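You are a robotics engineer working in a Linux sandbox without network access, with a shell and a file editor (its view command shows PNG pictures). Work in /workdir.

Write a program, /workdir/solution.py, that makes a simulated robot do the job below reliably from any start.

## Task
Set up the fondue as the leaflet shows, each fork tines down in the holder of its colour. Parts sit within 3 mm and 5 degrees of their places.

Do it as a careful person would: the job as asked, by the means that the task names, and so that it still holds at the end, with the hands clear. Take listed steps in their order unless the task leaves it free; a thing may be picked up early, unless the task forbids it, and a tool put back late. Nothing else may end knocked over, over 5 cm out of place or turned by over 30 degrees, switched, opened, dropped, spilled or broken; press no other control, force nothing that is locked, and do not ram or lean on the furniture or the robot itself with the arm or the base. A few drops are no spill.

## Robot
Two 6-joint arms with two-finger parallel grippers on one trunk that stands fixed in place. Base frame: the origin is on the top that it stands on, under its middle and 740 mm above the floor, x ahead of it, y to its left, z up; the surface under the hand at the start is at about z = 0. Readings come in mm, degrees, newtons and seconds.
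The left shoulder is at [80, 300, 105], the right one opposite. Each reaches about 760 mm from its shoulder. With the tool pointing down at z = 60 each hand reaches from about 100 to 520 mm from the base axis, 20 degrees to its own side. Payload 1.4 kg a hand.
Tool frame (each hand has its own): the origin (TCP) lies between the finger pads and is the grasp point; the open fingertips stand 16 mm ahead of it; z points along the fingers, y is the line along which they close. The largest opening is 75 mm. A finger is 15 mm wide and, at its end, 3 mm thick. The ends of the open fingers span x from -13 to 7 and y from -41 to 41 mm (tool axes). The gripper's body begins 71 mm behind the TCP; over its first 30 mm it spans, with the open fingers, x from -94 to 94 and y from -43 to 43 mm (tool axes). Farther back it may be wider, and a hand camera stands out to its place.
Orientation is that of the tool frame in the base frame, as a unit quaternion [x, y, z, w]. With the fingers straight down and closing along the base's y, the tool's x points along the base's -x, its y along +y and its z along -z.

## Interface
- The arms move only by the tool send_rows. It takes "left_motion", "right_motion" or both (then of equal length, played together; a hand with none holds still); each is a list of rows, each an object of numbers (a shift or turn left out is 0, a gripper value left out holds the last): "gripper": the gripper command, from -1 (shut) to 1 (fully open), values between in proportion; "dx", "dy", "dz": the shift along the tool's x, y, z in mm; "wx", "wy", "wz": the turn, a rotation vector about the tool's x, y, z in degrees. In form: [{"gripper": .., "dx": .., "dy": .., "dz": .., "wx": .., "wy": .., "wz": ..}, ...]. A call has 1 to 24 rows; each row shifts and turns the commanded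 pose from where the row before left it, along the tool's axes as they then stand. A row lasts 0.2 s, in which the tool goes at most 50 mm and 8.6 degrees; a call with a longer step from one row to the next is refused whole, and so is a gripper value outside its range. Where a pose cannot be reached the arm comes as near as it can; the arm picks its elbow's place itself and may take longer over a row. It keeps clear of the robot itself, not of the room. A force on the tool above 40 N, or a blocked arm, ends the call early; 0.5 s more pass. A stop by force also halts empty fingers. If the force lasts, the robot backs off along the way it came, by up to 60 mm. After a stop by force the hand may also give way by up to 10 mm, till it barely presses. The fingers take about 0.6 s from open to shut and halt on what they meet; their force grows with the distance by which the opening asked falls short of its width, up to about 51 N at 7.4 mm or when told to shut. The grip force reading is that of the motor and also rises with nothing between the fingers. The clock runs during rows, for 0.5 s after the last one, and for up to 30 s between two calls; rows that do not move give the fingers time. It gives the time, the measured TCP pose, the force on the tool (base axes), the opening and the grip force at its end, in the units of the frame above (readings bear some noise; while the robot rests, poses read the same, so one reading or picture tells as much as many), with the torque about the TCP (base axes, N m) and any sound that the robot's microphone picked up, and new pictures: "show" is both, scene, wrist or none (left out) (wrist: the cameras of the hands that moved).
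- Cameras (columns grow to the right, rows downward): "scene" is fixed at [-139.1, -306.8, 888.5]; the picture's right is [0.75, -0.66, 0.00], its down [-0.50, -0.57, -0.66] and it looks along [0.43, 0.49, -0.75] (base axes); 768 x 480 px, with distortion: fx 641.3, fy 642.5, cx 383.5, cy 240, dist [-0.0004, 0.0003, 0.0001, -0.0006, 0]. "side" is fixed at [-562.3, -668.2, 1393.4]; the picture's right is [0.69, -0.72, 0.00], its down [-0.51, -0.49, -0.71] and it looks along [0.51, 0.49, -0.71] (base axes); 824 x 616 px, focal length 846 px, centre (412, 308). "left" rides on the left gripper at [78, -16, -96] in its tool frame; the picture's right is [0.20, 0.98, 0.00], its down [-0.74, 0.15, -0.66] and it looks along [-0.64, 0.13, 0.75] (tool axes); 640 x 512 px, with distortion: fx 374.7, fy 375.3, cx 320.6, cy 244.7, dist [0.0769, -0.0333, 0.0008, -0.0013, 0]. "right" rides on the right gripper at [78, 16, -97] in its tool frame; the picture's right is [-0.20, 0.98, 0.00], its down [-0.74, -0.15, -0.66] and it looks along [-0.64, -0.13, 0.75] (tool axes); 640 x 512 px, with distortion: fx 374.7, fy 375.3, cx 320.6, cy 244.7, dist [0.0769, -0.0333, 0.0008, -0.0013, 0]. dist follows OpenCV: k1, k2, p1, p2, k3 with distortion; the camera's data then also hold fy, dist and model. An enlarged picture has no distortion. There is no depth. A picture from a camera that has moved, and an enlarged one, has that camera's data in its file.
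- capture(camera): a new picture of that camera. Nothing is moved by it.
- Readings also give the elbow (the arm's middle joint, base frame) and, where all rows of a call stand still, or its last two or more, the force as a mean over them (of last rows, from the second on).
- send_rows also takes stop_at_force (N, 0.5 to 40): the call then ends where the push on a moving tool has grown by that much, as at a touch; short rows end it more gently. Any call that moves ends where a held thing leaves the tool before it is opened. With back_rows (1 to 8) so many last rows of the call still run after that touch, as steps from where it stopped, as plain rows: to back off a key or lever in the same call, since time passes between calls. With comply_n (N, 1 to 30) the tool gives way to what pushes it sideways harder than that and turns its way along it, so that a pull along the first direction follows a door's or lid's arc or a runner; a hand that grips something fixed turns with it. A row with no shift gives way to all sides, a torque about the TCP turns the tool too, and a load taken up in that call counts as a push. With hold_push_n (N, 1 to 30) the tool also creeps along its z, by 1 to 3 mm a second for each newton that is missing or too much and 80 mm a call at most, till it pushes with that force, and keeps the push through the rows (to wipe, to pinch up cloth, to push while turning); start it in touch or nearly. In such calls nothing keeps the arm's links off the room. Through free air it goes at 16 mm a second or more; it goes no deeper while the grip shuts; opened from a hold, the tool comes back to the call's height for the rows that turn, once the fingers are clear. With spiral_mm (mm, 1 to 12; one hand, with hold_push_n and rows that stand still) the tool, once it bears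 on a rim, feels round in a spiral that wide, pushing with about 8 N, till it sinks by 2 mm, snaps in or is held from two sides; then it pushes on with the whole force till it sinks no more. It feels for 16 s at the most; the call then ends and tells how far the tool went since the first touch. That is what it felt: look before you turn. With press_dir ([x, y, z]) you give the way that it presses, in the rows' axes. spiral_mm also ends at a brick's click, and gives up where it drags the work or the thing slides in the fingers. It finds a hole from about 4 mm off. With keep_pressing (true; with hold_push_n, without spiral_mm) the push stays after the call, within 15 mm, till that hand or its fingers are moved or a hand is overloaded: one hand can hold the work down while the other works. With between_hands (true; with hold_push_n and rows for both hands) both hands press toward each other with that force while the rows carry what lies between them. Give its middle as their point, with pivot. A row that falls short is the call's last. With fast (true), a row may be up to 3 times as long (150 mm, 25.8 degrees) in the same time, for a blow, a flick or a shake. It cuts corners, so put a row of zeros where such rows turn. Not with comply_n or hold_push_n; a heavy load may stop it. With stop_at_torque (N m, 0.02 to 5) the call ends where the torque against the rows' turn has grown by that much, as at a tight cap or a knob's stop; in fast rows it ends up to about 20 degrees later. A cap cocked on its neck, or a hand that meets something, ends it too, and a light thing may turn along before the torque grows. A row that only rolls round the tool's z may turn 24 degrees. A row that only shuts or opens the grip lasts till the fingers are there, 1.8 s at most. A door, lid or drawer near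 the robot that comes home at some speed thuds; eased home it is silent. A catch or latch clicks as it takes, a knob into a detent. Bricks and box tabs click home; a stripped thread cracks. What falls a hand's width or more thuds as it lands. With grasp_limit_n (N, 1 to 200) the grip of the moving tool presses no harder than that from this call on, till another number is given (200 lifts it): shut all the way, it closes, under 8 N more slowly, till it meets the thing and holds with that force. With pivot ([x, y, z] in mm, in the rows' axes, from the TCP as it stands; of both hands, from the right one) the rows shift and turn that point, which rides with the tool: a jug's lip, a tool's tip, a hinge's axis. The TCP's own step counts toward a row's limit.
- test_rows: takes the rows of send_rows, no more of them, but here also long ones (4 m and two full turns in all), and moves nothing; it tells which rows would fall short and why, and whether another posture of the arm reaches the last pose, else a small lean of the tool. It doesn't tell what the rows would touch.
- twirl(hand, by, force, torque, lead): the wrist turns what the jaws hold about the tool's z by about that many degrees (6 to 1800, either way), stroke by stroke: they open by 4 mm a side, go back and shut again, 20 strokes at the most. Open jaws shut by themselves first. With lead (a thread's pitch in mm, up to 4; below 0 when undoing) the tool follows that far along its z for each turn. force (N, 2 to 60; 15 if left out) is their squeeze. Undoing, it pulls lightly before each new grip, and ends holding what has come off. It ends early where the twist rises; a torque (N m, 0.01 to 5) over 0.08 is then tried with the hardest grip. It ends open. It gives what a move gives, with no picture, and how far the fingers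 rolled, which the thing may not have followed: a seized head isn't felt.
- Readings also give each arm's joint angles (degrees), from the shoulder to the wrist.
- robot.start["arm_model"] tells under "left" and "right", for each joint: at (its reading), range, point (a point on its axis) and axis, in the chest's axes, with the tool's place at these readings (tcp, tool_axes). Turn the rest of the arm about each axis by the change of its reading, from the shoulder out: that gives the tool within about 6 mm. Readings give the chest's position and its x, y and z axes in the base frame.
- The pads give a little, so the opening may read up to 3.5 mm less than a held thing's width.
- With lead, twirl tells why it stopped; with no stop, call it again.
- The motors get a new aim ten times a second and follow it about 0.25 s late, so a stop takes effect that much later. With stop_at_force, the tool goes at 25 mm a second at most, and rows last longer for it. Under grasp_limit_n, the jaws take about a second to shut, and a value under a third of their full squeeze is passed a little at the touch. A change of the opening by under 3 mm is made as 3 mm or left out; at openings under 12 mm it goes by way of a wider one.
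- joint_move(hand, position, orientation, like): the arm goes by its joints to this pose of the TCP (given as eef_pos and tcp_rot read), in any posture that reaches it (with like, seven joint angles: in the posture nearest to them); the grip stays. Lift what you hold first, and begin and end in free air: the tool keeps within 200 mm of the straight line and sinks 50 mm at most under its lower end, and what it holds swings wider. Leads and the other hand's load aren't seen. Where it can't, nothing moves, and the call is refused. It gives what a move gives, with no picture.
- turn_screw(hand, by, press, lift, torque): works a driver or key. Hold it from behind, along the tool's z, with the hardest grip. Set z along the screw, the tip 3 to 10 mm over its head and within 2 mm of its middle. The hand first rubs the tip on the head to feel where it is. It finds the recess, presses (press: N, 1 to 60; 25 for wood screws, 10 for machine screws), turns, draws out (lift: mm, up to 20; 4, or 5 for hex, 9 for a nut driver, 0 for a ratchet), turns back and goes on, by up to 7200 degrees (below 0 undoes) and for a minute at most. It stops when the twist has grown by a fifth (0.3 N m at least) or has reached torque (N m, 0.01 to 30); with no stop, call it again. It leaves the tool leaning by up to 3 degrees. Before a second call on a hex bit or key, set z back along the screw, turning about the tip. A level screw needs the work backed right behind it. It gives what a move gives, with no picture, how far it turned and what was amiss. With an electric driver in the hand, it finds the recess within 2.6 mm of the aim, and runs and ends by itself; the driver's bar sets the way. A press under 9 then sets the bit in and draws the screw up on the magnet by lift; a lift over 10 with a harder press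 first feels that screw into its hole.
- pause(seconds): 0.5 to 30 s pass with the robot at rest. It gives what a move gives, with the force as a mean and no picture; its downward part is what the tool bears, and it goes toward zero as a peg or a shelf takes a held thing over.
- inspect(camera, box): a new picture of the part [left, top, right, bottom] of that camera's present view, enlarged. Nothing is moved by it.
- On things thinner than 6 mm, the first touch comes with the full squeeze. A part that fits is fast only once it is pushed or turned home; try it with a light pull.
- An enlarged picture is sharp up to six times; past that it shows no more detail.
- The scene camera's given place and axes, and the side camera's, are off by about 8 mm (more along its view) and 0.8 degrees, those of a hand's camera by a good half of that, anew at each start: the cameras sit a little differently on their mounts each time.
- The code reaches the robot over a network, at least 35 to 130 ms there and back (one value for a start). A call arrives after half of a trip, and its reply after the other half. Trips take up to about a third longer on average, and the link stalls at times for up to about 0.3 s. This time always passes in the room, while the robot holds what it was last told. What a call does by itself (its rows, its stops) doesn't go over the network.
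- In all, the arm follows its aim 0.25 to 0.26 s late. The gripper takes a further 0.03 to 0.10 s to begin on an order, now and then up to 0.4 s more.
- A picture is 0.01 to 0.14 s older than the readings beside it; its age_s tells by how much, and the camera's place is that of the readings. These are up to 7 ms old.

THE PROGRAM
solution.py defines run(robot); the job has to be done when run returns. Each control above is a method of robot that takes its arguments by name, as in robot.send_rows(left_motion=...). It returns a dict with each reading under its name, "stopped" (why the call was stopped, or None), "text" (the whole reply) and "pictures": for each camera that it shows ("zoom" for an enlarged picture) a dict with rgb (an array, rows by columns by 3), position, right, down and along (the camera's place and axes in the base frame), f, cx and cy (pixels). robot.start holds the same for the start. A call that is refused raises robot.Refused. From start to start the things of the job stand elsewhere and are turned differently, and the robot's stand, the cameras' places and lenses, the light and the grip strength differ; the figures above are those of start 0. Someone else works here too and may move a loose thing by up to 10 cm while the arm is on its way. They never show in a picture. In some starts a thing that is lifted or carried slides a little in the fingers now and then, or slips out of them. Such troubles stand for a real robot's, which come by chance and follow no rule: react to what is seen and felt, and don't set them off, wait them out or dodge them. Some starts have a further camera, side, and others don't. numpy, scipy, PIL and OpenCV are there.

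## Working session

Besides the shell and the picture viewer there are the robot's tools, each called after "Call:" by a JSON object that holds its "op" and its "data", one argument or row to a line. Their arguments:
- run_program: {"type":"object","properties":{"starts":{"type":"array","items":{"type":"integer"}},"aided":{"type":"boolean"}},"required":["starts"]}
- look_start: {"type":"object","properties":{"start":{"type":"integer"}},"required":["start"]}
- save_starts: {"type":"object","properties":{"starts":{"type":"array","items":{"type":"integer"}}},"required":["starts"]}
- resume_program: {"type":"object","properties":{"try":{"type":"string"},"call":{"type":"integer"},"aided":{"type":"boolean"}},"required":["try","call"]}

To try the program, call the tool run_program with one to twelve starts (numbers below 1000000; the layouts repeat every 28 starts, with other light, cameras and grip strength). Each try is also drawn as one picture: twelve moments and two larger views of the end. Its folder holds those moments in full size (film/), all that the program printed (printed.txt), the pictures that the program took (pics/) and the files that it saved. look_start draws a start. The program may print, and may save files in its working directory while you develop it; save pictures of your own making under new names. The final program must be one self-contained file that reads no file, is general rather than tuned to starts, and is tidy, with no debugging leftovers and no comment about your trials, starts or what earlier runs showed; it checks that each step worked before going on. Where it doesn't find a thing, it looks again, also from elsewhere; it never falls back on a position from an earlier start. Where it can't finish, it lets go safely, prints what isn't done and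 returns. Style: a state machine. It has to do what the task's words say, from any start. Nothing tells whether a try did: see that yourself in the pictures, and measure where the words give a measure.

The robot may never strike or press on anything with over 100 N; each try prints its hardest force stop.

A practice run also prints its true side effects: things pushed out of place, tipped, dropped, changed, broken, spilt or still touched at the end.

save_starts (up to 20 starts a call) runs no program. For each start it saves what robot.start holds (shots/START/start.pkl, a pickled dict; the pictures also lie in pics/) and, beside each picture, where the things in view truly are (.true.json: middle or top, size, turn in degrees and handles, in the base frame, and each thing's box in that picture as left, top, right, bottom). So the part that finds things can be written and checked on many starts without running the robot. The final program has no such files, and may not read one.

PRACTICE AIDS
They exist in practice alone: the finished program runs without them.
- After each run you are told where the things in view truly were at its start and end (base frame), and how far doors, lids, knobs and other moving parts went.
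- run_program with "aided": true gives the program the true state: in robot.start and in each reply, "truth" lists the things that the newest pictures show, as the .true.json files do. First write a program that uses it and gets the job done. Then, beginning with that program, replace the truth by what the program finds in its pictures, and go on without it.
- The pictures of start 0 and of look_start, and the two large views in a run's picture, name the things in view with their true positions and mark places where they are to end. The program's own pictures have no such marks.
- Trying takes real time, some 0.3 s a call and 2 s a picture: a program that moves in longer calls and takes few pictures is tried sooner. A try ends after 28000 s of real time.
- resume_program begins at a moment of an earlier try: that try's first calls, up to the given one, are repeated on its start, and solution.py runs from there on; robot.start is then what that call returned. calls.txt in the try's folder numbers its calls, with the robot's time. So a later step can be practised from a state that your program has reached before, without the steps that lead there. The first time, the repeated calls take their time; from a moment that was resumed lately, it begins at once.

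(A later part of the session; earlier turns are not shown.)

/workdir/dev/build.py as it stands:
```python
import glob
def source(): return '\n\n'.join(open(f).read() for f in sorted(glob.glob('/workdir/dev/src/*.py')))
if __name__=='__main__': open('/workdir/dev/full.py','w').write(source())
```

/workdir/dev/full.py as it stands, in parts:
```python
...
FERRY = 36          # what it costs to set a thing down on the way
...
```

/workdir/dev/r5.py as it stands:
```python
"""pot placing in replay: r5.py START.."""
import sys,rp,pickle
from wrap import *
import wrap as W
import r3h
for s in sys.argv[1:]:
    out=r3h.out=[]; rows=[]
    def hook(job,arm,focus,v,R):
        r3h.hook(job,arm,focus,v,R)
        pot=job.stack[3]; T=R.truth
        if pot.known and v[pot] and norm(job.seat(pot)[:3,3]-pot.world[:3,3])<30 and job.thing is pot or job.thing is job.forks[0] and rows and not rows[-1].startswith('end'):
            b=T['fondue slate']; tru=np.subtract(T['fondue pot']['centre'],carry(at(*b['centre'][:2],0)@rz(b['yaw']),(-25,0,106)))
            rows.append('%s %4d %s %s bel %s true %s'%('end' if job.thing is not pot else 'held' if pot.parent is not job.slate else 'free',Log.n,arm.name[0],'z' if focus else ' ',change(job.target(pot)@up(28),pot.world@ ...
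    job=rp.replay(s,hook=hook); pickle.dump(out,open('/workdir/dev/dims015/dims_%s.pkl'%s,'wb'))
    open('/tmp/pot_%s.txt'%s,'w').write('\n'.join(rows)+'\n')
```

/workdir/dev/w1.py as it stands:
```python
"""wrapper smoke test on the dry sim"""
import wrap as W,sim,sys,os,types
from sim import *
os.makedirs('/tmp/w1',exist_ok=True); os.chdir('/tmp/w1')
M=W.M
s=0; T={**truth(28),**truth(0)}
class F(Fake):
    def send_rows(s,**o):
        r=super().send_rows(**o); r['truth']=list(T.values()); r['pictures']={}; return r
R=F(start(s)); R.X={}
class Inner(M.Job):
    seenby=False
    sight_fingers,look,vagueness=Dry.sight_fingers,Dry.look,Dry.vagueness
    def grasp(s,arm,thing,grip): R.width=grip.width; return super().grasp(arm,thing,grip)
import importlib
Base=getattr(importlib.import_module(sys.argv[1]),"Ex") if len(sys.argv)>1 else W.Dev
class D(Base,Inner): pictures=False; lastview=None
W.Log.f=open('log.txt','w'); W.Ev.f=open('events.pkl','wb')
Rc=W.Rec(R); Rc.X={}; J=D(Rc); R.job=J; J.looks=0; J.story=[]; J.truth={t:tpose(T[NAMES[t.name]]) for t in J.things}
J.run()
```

```bash
cd /workdir/dev; python build.py; python w1.py 2>&1 | tail -3; tail -3 /tmp/w1/log.txt; cat ../solution.py; cp -r src old/src_v7
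```

```text
The fondue is set up.
 273     0  MISFIT white fork 0.87 [  -1.76   -1.91    0.      1.84    0.63 -135.08] abs [ 2.03 -1.62  0.  ] TRUE [133.17 -51.98 -78.  ] tilt 87
 273     0  MISFIT white fork 0.87 [  -1.76   -1.91    0.      1.84    0.63 -135.08] abs [ 2.03 -1.62  0.  ] TRUE [133.17 -51.98 -78.  ] tilt 87
 273     0 FINISH white fork
import sys
sys.path.insert(0,'/workdir/dev')
from wrap import run
```

Call:
{"op": "run_program", "data": {
  "starts": [78,79,80,83,84,88,93,97,101,103,104,105],
  "aided": true
}}

```text
start 78: the program ran to its end; ended at 910 s after 394 calls; force stops 0; side effects: none; picture: runs/016_start78/film.png
truly, at the start (base frame, mm): fondue slate middle [312.0, 213.0, 34.0], turned 21.0 degrees; blue fondue fork middle [404.0, -6.0, 15.0], turned 5.0 degrees; yellow fondue fork middle [333.0, -12.0, 15.0], turned 5.0 degrees; green fondue fork middle [440.0, -3.0, 15.0], turned 5.0 degrees; white fondue fork middle [369.0, -9.0, 15.0], turned 5.0 degrees; fondue burner middle [294.0, 384.0, 16.0], turned -92.0 degrees; flame ring middle [207.0, 433.0, 6.0], turned -34.0 degrees; pot stand middle [488.0, 432.0, 36.0], turned -80.0 degrees; fondue pot middle [552.0, -53.0, 28.0], turned -90.0 degrees; splash guard middle [476.0, -184.0, 12.0], turned -84.0 degrees; fondue lid middle [251.0, -137.0, 15.0], turned 107.0 degrees; new cone middle [238.0, -286.0, 17.0], turned -90.0 degrees; fork rest middle [388.0, -14.0, 6.0], turned -85.0 degrees; leaflet middle [644.0, 232.0, 133.0], turned -109.0 degrees; crank nut middle [186.0, -406.0, 125.0], turned -90.0 degrees; bridge bar middle [186.0, -406.0, 93.0], turned -90.0 degrees
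truly, at the end (base frame, mm): fondue slate middle [312.0, 213.0, 34.0], turned 21.0 degrees; blue fondue fork middle [404.0, -6.0, 15.0], turned 5.0 degrees; yellow fondue fork middle [333.0, -12.0, 15.0], turned 5.0 degrees; green fondue fork middle [440.0, -3.0, 15.0], turned 5.0 degrees; white fondue fork middle [369.0, -9.0, 15.0], turned 5.0 degrees; fondue burner middle [294.0, 384.0, 16.0], turned -92.0 degrees; flame ring middle [207.0, 433.0, 6.0], turned -34.0 degrees; pot stand middle [488.0, 432.0, 36.0], turned -80.0 degrees; fondue pot middle [552.0, -53.0, 28.0], turned -90.0 degrees; splash guard middle [476.0, -184.0, 12.0], turned -84.0 degrees; fondue lid middle [251.0, -137.0, 15.0], turned 107.0 degrees; crank nut middle [186.0, -406.0, 125.0], turned -90.0 degrees; bridge bar middle [186.0, -406.0, 93.0], turned -90.0 degrees; mill crank middle [146.0, -406.0, 121.0], turned -180.0 degrees; leaflet middle [394.0, -496.0, 133.0], turned -109.0 degrees; coffee mill middle [186.0, -406.0, 63.0], turned -90.0 degrees
Setback in pick: the burner is not where it was
Setback in pick: the burner is not where it was
Setback in pick: the burner is not where it was
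Setback in choose: the burner can't be found
Setback in pick: the burner is not where it was
Setback in pick: the burner is not where it was
Setback in pick: the burner is not where it was
Setback in choose: the burner can't be found
Setback in pick: the burner is not where it was
Setback in pick: the burner is not where it was
Not done: burner, flame ring, stand, pot, splash guard, lid, blue fork, yellow fork, green fork, white fork

start 79: the program ran to its end; ended at 983 s after 694 calls; force stops 0; side effects: none; picture: runs/016_start79/film.png
truly, at the start (base frame, mm): fondue slate middle [397.0, 227.0, 34.0], turned -90.0 degrees; blue fondue fork middle [398.0, 7.0, 15.0], turned 4.0 degrees; yellow fondue fork middle [326.0, 2.0, 15.0], turned 4.0 degrees; green fondue fork middle [434.0, 9.0, 15.0], turned 4.0 degrees; white fondue fork middle [362.0, 4.0, 15.0], turned 4.0 degrees; fondue burner middle [246.0, 214.0, 16.0], turned -172.0 degrees; flame ring middle [279.0, 525.0, 6.0], turned -65.0 degrees; pot stand middle [419.0, 435.0, 36.0], turned -76.0 degrees; fondue pot middle [552.0, -53.0, 28.0], turned -90.0 degrees; splash guard middle [343.0, -178.0, 12.0], turned -78.0 degrees; fondue lid middle [133.0, 7.0, 15.0], turned 123.0 degrees; new cone middle [238.0, -286.0, 17.0], turned -90.0 degrees; leaflet middle [644.0, 232.0, 133.0], turned -109.0 degrees; fork rest middle [382.0, -1.0, 6.0], turned -86.0 degrees; crank nut middle [186.0, -406.0, 125.0], turned -90.0 degrees; leaflet middle [394.0, -496.0, 133.0], turned -109.0 degrees
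truly, at the end (base frame, mm): fondue slate middle [397.0, 227.0, 34.0], turned -90.0 degrees; blue fondue fork middle [336.0, 144.0, 92.0], turned 107.0 degrees; yellow fondue fork middle [375.0, 142.0, 93.0], turned 145.0 degrees; green fondue fork middle [415.0, 141.0, 93.0], turned -172.0 degrees; white fondue fork middle [457.0, 147.0, 93.0], turned -70.0 degrees; fondue burner middle [397.0, 252.0, 30.0], turned -99.0 degrees; flame ring middle [398.0, 252.0, 43.0], turned -135.0 degrees; pot stand middle [397.0, 252.0, 50.0], turned -90.0 degrees; fondue pot middle [398.0, 252.0, 106.0], turned -90.0 degrees; splash guard middle [398.0, 252.0, 139.0], turned -29.0 degrees; fondue lid middle [398.0, 253.0, 161.0], turned -103.0 degrees; crank nut middle [186.0, -406.0, 125.0], turned -90.0 degrees; bridge bar middle [186.0, -406.0, 93.0], turned -90.0 degrees; mill crank middle [146.0, -406.0, 121.0], turned -180.0 degrees; leaflet middle [394.0, -496.0, 133.0], turned -109.0 degrees; coffee mill middle [186.0, -406.0, 63.0], turned -90.0 degrees
The fondue is set up.

start 80: the program ran to its end; ended at 1119 s after 850 calls; force stops 1, the hardest at 40 N; side effects: none; picture: runs/016_start80/film.png
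truly, at the start (base frame, mm): fondue slate middle [380.0, 204.0, 34.0], turned 91.0 degrees; blue fondue fork middle [442.0, -4.0, 15.0], turned 8.0 degrees; yellow fondue fork middle [371.0, -14.0, 15.0], turned 8.0 degrees; green fondue fork middle [478.0, 1.0, 15.0], turned 8.0 degrees; white fondue fork middle [406.0, -9.0, 15.0], turned 8.0 degrees; fondue burner middle [264.0, 372.0, 16.0], turned 49.0 degrees; flame ring middle [309.0, 470.0, 6.0], turned 48.0 degrees; pot stand middle [528.0, 430.0, 36.0], turned -90.0 degrees; fondue pot middle [602.0, -53.0, 28.0], turned -90.0 degrees; splash guard middle [529.0, -180.0, 12.0], turned -87.0 degrees; fondue lid middle [225.0, -61.0, 15.0], turned 21.0 degrees; new cone middle [288.0, -286.0, 17.0], turned -90.0 degrees; crank nut middle [236.0, -406.0, 125.0], turned -90.0 degrees; bridge bar middle [236.0, -406.0, 93.0], turned -90.0 degrees; leaflet middle [449.0, -497.0, 133.0], turned -110.0 degrees; coffee mill middle [236.0, -406.0, 63.0], turned -90.0 degrees
truly, at the end (base frame, mm): fondue slate middle [379.0, 204.0, 34.0], turned 91.0 degrees; blue fondue fork middle [434.0, 283.0, 92.0], turned 161.0 degrees; yellow fondue fork middle [400.0, 289.0, 92.0], turned -61.0 degrees; green fondue fork middle [356.0, 283.0, 93.0], turned 143.0 degrees; white fondue fork middle [319.0, 282.0, 93.0], turned 159.0 degrees; fondue burner middle [380.0, 179.0, 30.0], turned -39.0 degrees; flame ring middle [380.0, 179.0, 43.0], turned -44.0 degrees; pot stand middle [380.0, 179.0, 50.0], turned -149.0 degrees; fondue pot middle [381.0, 179.0, 106.0], turned 91.0 degrees; splash guard middle [381.0, 179.0, 139.0], turned 93.0 degrees; fondue lid middle [381.0, 179.0, 161.0], turned 83.0 degrees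; crank nut middle [236.0, -406.0, 125.0], turned -90.0 degrees; new cone middle [288.0, -286.0, 17.0], turned -90.0 degrees; leaflet middle [449.0, -497.0, 133.0], turned -110.0 degrees
Setback in place: row 6 steps farther than a row can; nothing moved
Setback in set_down: stopped in row 21 (right hand): the force on the tool passed its limit at 40 N (the readings are from after the stop); the commanded pose is now the measured one
Setback in set_down: the pot is not in the hand as it should be
The fondue is set up.

start 83: the program ran to its end; ended at 1113 s after 790 calls; force stops 0; side effects: none; picture: runs/016_start83/film.png
truly, at the start (base frame, mm): fondue slate middle [447.0, 227.0, 34.0], turned -90.0 degrees; blue fondue fork middle [382.0, -4.0, 15.0], turned -5.0 degrees; yellow fondue fork middle [311.0, 3.0, 15.0], turned -5.0 degrees; green fondue fork middle [418.0, -7.0, 15.0], turned -5.0 degrees; white fondue fork middle [347.0, 0.0, 15.0], turned -5.0 degrees; fondue burner middle [274.0, 180.0, 16.0], turned 96.0 degrees; flame ring middle [256.0, 310.0, 6.0], turned 91.0 degrees; pot stand middle [423.0, 441.0, 36.0], turned -81.0 degrees; fondue pot middle [602.0, -53.0, 28.0], turned -90.0 degrees; splash guard middle [502.0, -184.0, 12.0], turned -95.0 degrees; fondue lid middle [240.0, -136.0, 15.0], turned -9.0 degrees; new cone middle [288.0, -286.0, 17.0], turned -90.0 degrees; crank nut middle [236.0, -406.0, 125.0], turned -90.0 degrees; bridge bar middle [236.0, -406.0, 93.0], turned -90.0 degrees; leaflet middle [447.0, -497.0, 133.0], turned -110.0 degrees; coffee mill middle [236.0, -406.0, 63.0], turned -90.0 degrees
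truly, at the end (base frame, mm): fondue slate middle [447.0, 227.0, 34.0], turned -90.0 degrees; blue fondue fork middle [392.0, 142.0, 93.0], turned -127.0 degrees; yellow fondue fork middle [428.0, 141.0, 93.0], turned -155.0 degrees; green fondue fork middle [469.0, 145.0, 93.0], turned -83.0 degrees; white fondue fork middle [503.0, 142.0, 93.0], turned -179.0 degrees; fondue burner middle [446.0, 252.0, 30.0], turned 156.0 degrees; flame ring middle [446.0, 252.0, 43.0], turned 135.0 degrees; pot stand middle [447.0, 252.0, 50.0], turned -90.0 degrees; fondue pot middle [448.0, 252.0, 106.0], turned -90.0 degrees; splash guard middle [448.0, 252.0, 139.0], turned 85.0 degrees; fondue lid middle [448.0, 252.0, 161.0], turned 51.0 degrees; crank nut middle [236.0, -406.0, 125.0], turned -90.0 degrees; mill crank middle [196.0, -406.0, 121.0], turned -180.0 degrees; bridge bar middle [236.0, -406.0, 93.0], turned -90.0 degrees; coffee mill middle [236.0, -406.0, 63.0], turned -90.0 degrees; new cone middle [288.0, -286.0, 17.0], turned -90.0 degrees
The fondue is set up.

start 84: the program ran to its end; ended at 1011 s after 752 calls; force stops 0; side effects: none; picture: runs/016_start84/film.png
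truly, at the start (base frame, mm): fondue slate middle [423.0, 213.0, 34.0], turned -94.0 degrees; blue fondue fork middle [449.0, -1.0, 15.0], turned 2.0 degrees; yellow fondue fork middle [377.0, -3.0, 15.0], turned 2.0 degrees; green fondue fork middle [485.0, 0.0, 15.0], turned 2.0 degrees; white fondue fork middle [413.0, -2.0, 15.0], turned 2.0 degrees; fondue burner middle [271.0, 310.0, 16.0], turned -168.0 degrees; flame ring middle [287.0, 451.0, 6.0], turned 90.0 degrees; pot stand middle [493.0, 435.0, 36.0], turned -92.0 degrees; fondue pot middle [602.0, -53.0, 28.0], turned -90.0 degrees; splash guard middle [508.0, -186.0, 12.0], turned -91.0 degrees; fondue lid middle [287.0, -15.0, 15.0], turned 153.0 degrees; new cone middle [288.0, -286.0, 17.0], turned -90.0 degrees; crank nut middle [236.0, -406.0, 125.0], turned -90.0 degrees; bridge bar middle [236.0, -406.0, 93.0], turned -90.0 degrees; leaflet middle [447.0, -497.0, 133.0], turned -110.0 degrees; coffee mill middle [236.0, -406.0, 63.0], turned -90.0 degrees
truly, at the end (base frame, mm): fondue slate middle [423.0, 213.0, 34.0], turned -94.0 degrees; blue fondue fork middle [360.0, 132.0, 93.0], turned -147.0 degrees; yellow fondue fork middle [401.0, 130.0, 92.0], turned -131.0 degrees; green fondue fork middle [436.0, 125.0, 92.0], turned -177.0 degrees; white fondue fork middle [472.0, 123.0, 93.0], turned -177.0 degrees; fondue burner middle [424.0, 238.0, 30.0], turned 156.0 degrees; flame ring middle [425.0, 238.0, 43.0], turned 41.0 degrees; pot stand middle [425.0, 238.0, 50.0], turned -94.0 degrees; fondue pot middle [425.0, 237.0, 106.0], turned 86.0 degrees; splash guard middle [425.0, 237.0, 139.0], turned -34.0 degrees; fondue lid middle [426.0, 237.0, 161.0], turned 162.0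 degrees; crank nut middle [236.0, -406.0, 125.0], turned -90.0 degrees; mill crank middle [196.0, -406.0, 121.0], turned -180.0 degrees; bridge bar middle [236.0, -406.0, 93.0], turned -90.0 degrees; coffee mill middle [236.0, -406.0, 63.0], turned -90.0 degrees; new cone middle [288.0, -286.0, 17.0], turned -90.0 degrees
Setback in place: the splash guard is not in its seat
The fondue is set up.

start 88: the program ran to its end; ended at 1087 s after 810 calls; force stops 0; side effects: none; picture: runs/016_start88/film.png
truly, at the start (base frame, mm): fondue slate middle [447.0, 227.0, 34.0], turned -90.0 degrees; blue fondue fork middle [403.0, -15.0, 15.0], turned -9.0 degrees; yellow fondue fork middle [332.0, -4.0, 15.0], turned -9.0 degrees; green fondue fork middle [439.0, -21.0, 15.0], turned -9.0 degrees; white fondue fork middle [367.0, -10.0, 15.0], turned -9.0 degrees; fondue burner middle [287.0, 148.0, 16.0], turned 111.0 degrees; flame ring middle [253.0, 329.0, 6.0], turned 90.0 degrees; pot stand middle [463.0, 448.0, 36.0], turned -78.0 degrees; fondue pot middle [602.0, -53.0, 28.0], turned -90.0 degrees; splash guard middle [504.0, -178.0, 12.0], turned -88.0 degrees; fondue lid middle [309.0, -201.0, 15.0], turned -23.0 degrees; new cone middle [288.0, -286.0, 17.0], turned -90.0 degrees; crank nut middle [236.0, -406.0, 125.0], turned -90.0 degrees; bridge bar middle [236.0, -406.0, 93.0], turned -90.0 degrees; leaflet middle [448.0, -496.0, 133.0], turned -110.0 degrees; coffee mill middle [236.0, -406.0, 63.0], turned -90.0 degrees
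truly, at the end (base frame, mm): fondue slate middle [447.0, 227.0, 34.0], turned -90.0 degrees; blue fondue fork middle [392.0, 142.0, 93.0], turned -128.0 degrees; yellow fondue fork middle [429.0, 141.0, 92.0], turned -154.0 degrees; green fondue fork middle [469.0, 147.0, 93.0], turned -57.0 degrees; white fondue fork middle [504.0, 141.0, 92.0], turned 172.0 degrees; fondue burner middle [447.0, 253.0, 30.0], turned 112.0 degrees; flame ring middle [447.0, 252.0, 43.0], turned 0.0 degrees; pot stand middle [447.0, 252.0, 50.0], turned -90.0 degrees; fondue pot middle [448.0, 252.0, 106.0], turned -89.0 degrees; splash guard middle [448.0, 252.0, 139.0], turned 165.0 degrees; fondue lid middle [448.0, 252.0, 161.0], turned 52.0 degrees; crank nut middle [236.0, -406.0, 125.0], turned -90.0 degrees; mill crank middle [196.0, -406.0, 121.0], turned -180.0 degrees; bridge bar middle [236.0, -406.0, 93.0], turned -90.0 degrees; coffee mill middle [236.0, -406.0, 63.0], turned -90.0 degrees; new cone middle [288.0, -286.0, 17.0], turned -90.0 degrees
Setback in pick: the pot is not where it was
Setback in place: the yellow fork does not go down
Setback in place: the yellow fork does not go down
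The fondue is set up.

start 93: the program ran to its end; ended at 1183 s after 815 calls; force stops 0; side effects: none; picture: runs/016_start93/film.png
truly, at the start (base frame, mm): fondue slate middle [447.0, 227.0, 34.0], turned -90.0 degrees; blue fondue fork middle [438.0, 13.0, 15.0], turned -2.0 degrees; yellow fondue fork middle [367.0, 16.0, 15.0], turned -2.0 degrees; green fondue fork middle [474.0, 12.0, 15.0], turned -2.0 degrees; white fondue fork middle [403.0, 15.0, 15.0], turned -2.0 degrees; fondue burner middle [284.0, 255.0, 16.0], turned 81.0 degrees; flame ring middle [316.0, 362.0, 6.0], turned -88.0 degrees; pot stand middle [526.0, 438.0, 36.0], turned -79.0 degrees; fondue pot middle [602.0, -59.0, 28.0], turned -90.0 degrees; splash guard middle [536.0, -188.0, 12.0], turned -93.0 degrees; fondue lid middle [236.0, -146.0, 15.0], turned 180.0 degrees; new cone middle [288.0, -286.0, 17.0], turned -90.0 degrees; crank nut middle [236.0, -406.0, 125.0], turned -90.0 degrees; bridge bar middle [236.0, -406.0, 93.0], turned -90.0 degrees; leaflet middle [448.0, -496.0, 133.0], turned -110.0 degrees; coffee mill middle [236.0, -406.0, 63.0], turned -90.0 degrees
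truly, at the end (base frame, mm): fondue slate middle [447.0, 227.0, 34.0], turned -90.0 degrees; blue fondue fork middle [393.0, 143.0, 92.0], turned -127.0 degrees; yellow fondue fork middle [428.0, 141.0, 93.0], turned -156.0 degrees; green fondue fork middle [469.0, 145.0, 93.0], turned -88.0 degrees; white fondue fork middle [504.0, 141.0, 92.0], turned 178.0 degrees; fondue burner middle [447.0, 252.0, 30.0], turned 97.0 degrees; flame ring middle [447.0, 252.0, 43.0], turned -90.0 degrees; pot stand middle [447.0, 252.0, 50.0], turned 150.0 degrees; fondue pot middle [447.0, 252.0, 106.0], turned 90.0 degrees; splash guard middle [447.0, 252.0, 139.0], turned 102.0 degrees; fondue lid middle [448.0, 252.0, 161.0], turned -104.0 degrees; crank nut middle [236.0, -406.0, 125.0], turned -90.0 degrees; bridge bar middle [236.0, -406.0, 93.0], turned -90.0 degrees; coffee mill middle [236.0, -406.0, 63.0], turned -90.0 degrees; new cone middle [288.0, -286.0, 17.0], turned -90.0 degrees; leaflet middle [448.0, -496.0, 133.0], turned -110.0 degrees
Setback in place: the yellow fork does not go down
The fondue is set up.

start 97: the program ran to its end; ended at 1027 s after 750 calls; force stops 0; side effects: none; picture: runs/016_start97/film.png
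truly, at the start (base frame, mm): fondue slate middle [393.0, 214.0, 34.0], turned -89.0 degrees; blue fondue fork middle [340.0, -30.0, 15.0], turned -3.0 degrees; yellow fondue fork middle [268.0, -26.0, 15.0], turned -3.0 degrees; green fondue fork middle [376.0, -32.0, 15.0], turned -3.0 degrees; white fondue fork middle [304.0, -28.0, 15.0], turned -3.0 degrees; fondue burner middle [250.0, 385.0, 16.0], turned -113.0 degrees; flame ring middle [211.0, 501.0, 6.0], turned -67.0 degrees; pot stand middle [458.0, 430.0, 36.0], turned -63.0 degrees; fondue pot middle [552.0, -53.0, 28.0], turned -90.0 degrees; splash guard middle [483.0, -189.0, 12.0], turned -86.0 degrees; fondue lid middle [307.0, -200.0, 15.0], turned -83.0 degrees; new cone middle [238.0, -286.0, 17.0], turned -90.0 degrees; fork rest middle [323.0, -36.0, 6.0], turned -93.0 degrees; leaflet middle [644.0, 232.0, 133.0], turned -109.0 degrees; bridge bar middle [186.0, -406.0, 93.0], turned -90.0 degrees; leaflet middle [394.0, -496.0, 133.0], turned -109.0 degrees
truly, at the end (base frame, mm): fondue slate middle [393.0, 214.0, 34.0], turned -89.0 degrees; blue fondue fork middle [341.0, 128.0, 93.0], turned -126.0 degrees; yellow fondue fork middle [377.0, 128.0, 93.0], turned -132.0 degrees; green fondue fork middle [418.0, 132.0, 92.0], turned -94.0 degrees; white fondue fork middle [450.0, 129.0, 93.0], turned -177.0 degrees; fondue burner middle [393.0, 239.0, 30.0], turned 174.0 degrees; flame ring middle [393.0, 238.0, 43.0], turned -179.0 degrees; pot stand middle [393.0, 239.0, 50.0], turned -89.0 degrees; fondue pot middle [394.0, 238.0, 106.0], turned -89.0 degrees; splash guard middle [394.0, 238.0, 139.0], turned 112.0 degrees; fondue lid middle [394.0, 238.0, 161.0], turned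 -36.0 degrees; bridge bar middle [186.0, -406.0, 93.0], turned -90.0 degrees; mill crank middle [146.0, -406.0, 121.0], turned -180.0 degrees; leaflet middle [394.0, -496.0, 133.0], turned -109.0 degrees; coffee mill middle [186.0, -406.0, 63.0], turned -90.0 degrees; new cone middle [238.0, -286.0, 17.0], turned -90.0 degrees
The fondue is set up.

start 101: the program ran to its end; ended at 1101 s after 807 calls; force stops 0; side effects: none; picture: runs/016_start101/film.png
truly, at the start (base frame, mm): fondue slate middle [421.0, 215.0, 34.0], turned -100.0 degrees; blue fondue fork middle [448.0, -1.0, 15.0], turned 0.0 degrees; yellow fondue fork middle [376.0, -1.0, 15.0], turned 0.0 degrees; green fondue fork middle [484.0, -1.0, 15.0], turned 0.0 degrees; white fondue fork middle [412.0, -1.0, 15.0], turned 0.0 degrees; fondue burner middle [264.0, 414.0, 16.0], turned -30.0 degrees; flame ring middle [369.0, 490.0, 6.0], turned -24.0 degrees; pot stand middle [527.0, 432.0, 36.0], turned -76.0 degrees; fondue pot middle [602.0, -53.0, 28.0], turned -90.0 degrees; splash guard middle [515.0, -182.0, 12.0], turned -88.0 degrees; fondue lid middle [391.0, -141.0, 15.0], turned -174.0 degrees; new cone middle [288.0, -286.0, 17.0], turned -90.0 degrees; crank nut middle [236.0, -406.0, 125.0], turned -90.0 degrees; bridge bar middle [236.0, -406.0, 93.0], turned -90.0 degrees; leaflet middle [444.0, -496.0, 133.0], turned -109.0 degrees; coffee mill middle [236.0, -406.0, 63.0], turned -90.0 degrees
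truly, at the end (base frame, mm): fondue slate middle [421.0, 215.0, 34.0], turned -100.0 degrees; blue fondue fork middle [353.0, 141.0, 93.0], turned -128.0 degrees; yellow fondue fork middle [388.0, 133.0, 93.0], turned -149.0 degrees; green fondue fork middle [424.0, 127.0, 92.0], turned 176.0 degrees; white fondue fork middle [462.0, 120.0, 93.0], turned 177.0 degrees; fondue burner middle [426.0, 240.0, 30.0], turned -56.0 degrees; flame ring middle [426.0, 239.0, 43.0], turned -101.0 degrees; pot stand middle [426.0, 240.0, 50.0], turned -100.0 degrees; fondue pot middle [427.0, 240.0, 106.0], turned 78.0 degrees; splash guard middle [427.0, 240.0, 139.0], turned 125.0 degrees; fondue lid middle [427.0, 240.0, 161.0], turned -126.0 degrees; crank nut middle [236.0, -406.0, 125.0], turned -90.0 degrees; mill crank middle [196.0, -406.0, 121.0], turned -180.0 degrees; bridge bar middle [236.0, -406.0, 93.0], turned -90.0 degrees; coffee mill middle [236.0, -406.0, 63.0], turned -90.0 degrees; new cone middle [288.0, -286.0, 17.0], turned -90.0 degrees
Setback in pick: the stand is not where it was
Setback in place: the yellow fork does not go down
The fondue is set up.

start 103: the program ran to its end; ended at 995 s after 706 calls; force stops 0; side effects: none; picture: runs/016_start103/film.png
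truly, at the start (base frame, mm): fondue slate middle [397.0, 227.0, 34.0], turned -90.0 degrees; blue fondue fork middle [404.0, -1.0, 15.0], turned -11.0 degrees; yellow fondue fork middle [333.0, 13.0, 15.0], turned -11.0 degrees; green fondue fork middle [439.0, -8.0, 15.0], turned -11.0 degrees; white fondue fork middle [368.0, 6.0, 15.0], turned -11.0 degrees; fondue burner middle [233.0, 520.0, 16.0], turned -95.0 degrees; flame ring middle [334.0, 414.0, 6.0], turned 111.0 degrees; pot stand middle [487.0, 427.0, 36.0], turned -70.0 degrees; fondue pot middle [552.0, -53.0, 28.0], turned -90.0 degrees; splash guard middle [514.0, -185.0, 12.0], turned -3.0 degrees; fondue lid middle [205.0, -18.0, 15.0], turned 3.0 degrees; new cone middle [238.0, -286.0, 17.0], turned -90.0 degrees; leaflet middle [646.0, 235.0, 133.0], turned -109.0 degrees; fork rest middle [386.0, -4.0, 6.0], turned -101.0 degrees; leaflet middle [394.0, -496.0, 133.0], turned -109.0 degrees; crank nut middle [186.0, -406.0, 125.0], turned -90.0 degrees
truly, at the end (base frame, mm): fondue slate middle [397.0, 227.0, 34.0], turned -90.0 degrees; blue fondue fork middle [335.0, 145.0, 93.0], turned 98.0 degrees; yellow fondue fork middle [380.0, 142.0, 93.0], turned -127.0 degrees; green fondue fork middle [416.0, 142.0, 93.0], turned -157.0 degrees; white fondue fork middle [453.0, 142.0, 93.0], turned -176.0 degrees; fondue burner middle [397.0, 253.0, 30.0], turned 115.0 degrees; flame ring middle [397.0, 253.0, 43.0], turned 45.0 degrees; pot stand middle [397.0, 252.0, 50.0], turned -90.0 degrees; fondue pot middle [396.0, 251.0, 106.0], turned -90.0 degrees; splash guard middle [396.0, 251.0, 139.0], turned -120.0 degrees; fondue lid middle [397.0, 252.0, 161.0], turned 138.0 degrees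; crank nut middle [186.0, -406.0, 125.0], turned -90.0 degrees; bridge bar middle [186.0, -406.0, 93.0], turned -90.0 degrees; mill crank middle [146.0, -406.0, 121.0], turned -180.0 degrees; leaflet middle [394.0, -496.0, 133.0], turned -109.0 degrees; new cone middle [238.0, -286.0, 17.0], turned -90.0 degrees
The fondue is set up.

start 104: the program ran to its end; ended at 990 s after 723 calls; force stops 0; side effects: none; picture: runs/016_start104/film.png
truly, at the start (base frame, mm): fondue slate middle [397.0, 227.0, 34.0], turned -90.0 degrees; blue fondue fork middle [400.0, -21.0, 15.0], turned 8.0 degrees; yellow fondue fork middle [329.0, -31.0, 15.0], turned 8.0 degrees; green fondue fork middle [436.0, -16.0, 15.0], turned 8.0 degrees; white fondue fork middle [364.0, -26.0, 15.0], turned 8.0 degrees; fondue burner middle [303.0, 392.0, 16.0], turned -59.0 degrees; flame ring middle [178.0, 454.0, 6.0], turned 96.0 degrees; pot stand middle [468.0, 441.0, 36.0], turned -88.0 degrees; fondue pot middle [552.0, -53.0, 28.0], turned -90.0 degrees; splash guard middle [499.0, -183.0, 12.0], turned 177.0 degrees; fondue lid middle [181.0, -22.0, 15.0], turned 54.0 degrees; new cone middle [238.0, -286.0, 17.0], turned -90.0 degrees; fork rest middle [384.0, -30.0, 6.0], turned -82.0 degrees; leaflet middle [644.0, 232.0, 133.0], turned -109.0 degrees; crank nut middle [186.0, -406.0, 125.0], turned -90.0 degrees; leaflet middle [394.0, -496.0, 133.0], turned -109.0 degrees
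truly, at the end (base frame, mm): fondue slate middle [397.0, 227.0, 34.0], turned -90.0 degrees; blue fondue fork middle [339.0, 141.0, 92.0], turned -172.0 degrees; yellow fondue fork middle [380.0, 142.0, 93.0], turned -140.0 degrees; green fondue fork middle [413.0, 142.0, 92.0], turned 159.0 degrees; white fondue fork middle [452.0, 142.0, 93.0], turned -177.0 degrees; fondue burner middle [397.0, 252.0, 30.0], turned -105.0 degrees; flame ring middle [398.0, 252.0, 43.0], turned 45.0 degrees; pot stand middle [397.0, 252.0, 50.0], turned -90.0 degrees; fondue pot middle [396.0, 252.0, 106.0], turned -89.0 degrees; splash guard middle [396.0, 252.0, 139.0], turned -119.0 degrees; fondue lid middle [397.0, 252.0, 161.0], turned 158.0 degrees; crank nut middle [186.0, -406.0, 125.0], turned -90.0 degrees; bridge bar middle [186.0, -406.0, 93.0], turned -90.0 degrees; mill crank middle [146.0, -406.0, 121.0], turned -180.0 degrees; leaflet middle [394.0, -496.0, 133.0], turned -109.0 degrees; new cone middle [238.0, -286.0, 17.0], turned -90.0 degrees
Setback in place: stopped in row 8 (left hand): the held thing left the tool; the commanded pose is now the measured one
Setback in place: the white fork does not go down
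The fondue is set up.

start 105: the program ran to its end; ended at 1141 s after 826 calls; force stops 0; side effects: none; picture: runs/016_start105/film.png
truly, at the start (base frame, mm): fondue slate middle [369.0, 206.0, 34.0], turned 22.0 degrees; blue fondue fork middle [458.0, -11.0, 15.0], turned 6.0 degrees; yellow fondue fork middle [386.0, -19.0, 15.0], turned 6.0 degrees; green fondue fork middle [493.0, -7.0, 15.0], turned 6.0 degrees; white fondue fork middle [422.0, -15.0, 15.0], turned 6.0 degrees; fondue burner middle [295.0, 386.0, 16.0], turned -41.0 degrees; flame ring middle [265.0, 493.0, 6.0], turned -135.0 degrees; pot stand middle [502.0, 428.0, 36.0], turned -61.0 degrees; fondue pot middle [602.0, -53.0, 28.0], turned -90.0 degrees; splash guard middle [541.0, -186.0, 12.0], turned -93.0 degrees; fondue lid middle [364.0, -163.0, 15.0], turned -63.0 degrees; new cone middle [288.0, -286.0, 17.0], turned -90.0 degrees; crank nut middle [236.0, -406.0, 125.0], turned -90.0 degrees; bridge bar middle [236.0, -406.0, 93.0], turned -90.0 degrees; leaflet middle [448.0, -496.0, 133.0], turned -110.0 degrees; coffee mill middle [236.0, -406.0, 63.0], turned -90.0 degrees
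truly, at the end (base frame, mm): fondue slate middle [369.0, 206.0, 34.0], turned 22.0 degrees; blue fondue fork middle [467.0, 179.0, 92.0], turned 179.0 degrees; yellow fondue fork middle [454.0, 221.0, 92.0], turned -31.0 degrees; green fondue fork middle [442.0, 255.0, 93.0], turned -74.0 degrees; white fondue fork middle [422.0, 286.0, 93.0], turned 142.0 degrees; fondue burner middle [346.0, 195.0, 30.0], turned -95.0 degrees; flame ring middle [347.0, 195.0, 43.0], turned 111.0 degrees; pot stand middle [346.0, 196.0, 50.0], turned -98.0 degrees; fondue pot middle [347.0, 196.0, 106.0], turned 21.0 degrees; splash guard middle [347.0, 196.0, 139.0], turned 34.0 degrees; fondue lid middle [347.0, 196.0, 161.0], turned -26.0 degrees; crank nut middle [236.0, -406.0, 125.0], turned -90.0 degrees; mill crank middle [196.0, -406.0, 121.0], turned -180.0 degrees; bridge bar middle [236.0, -406.0, 93.0], turned -90.0 degrees; coffee mill middle [236.0, -406.0, 63.0], turned -90.0 degrees; new cone middle [288.0, -286.0, 17.0], turned -90.0 degrees
Setback in place: the pot is not in its seat
The fondue is set up.
```

```bash
cd /workdir; ls runs | tail -15; wc -l dev/src/*
```

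```text
015_start75
015_start76
015_start77
016_start101
016_start103
016_start104
016_start105
016_start78
016_start79
016_start80
016_start83
016_start84
016_start88
016_start93
016_start97
   230 dev/src/a_geom.py
   117 dev/src/b_shapes.py
    85 dev/src/c_belief.py
   197 dev/src/d_see.py
    82 dev/src/e_find.py
   242 dev/src/f_arm.py
    93 dev/src/g_things.py
   207 dev/src/h_room.py
   220 dev/src/i_watch.py
   154 dev/src/j_plan.py
   342 dev/src/k_job.py
  1969 total
```

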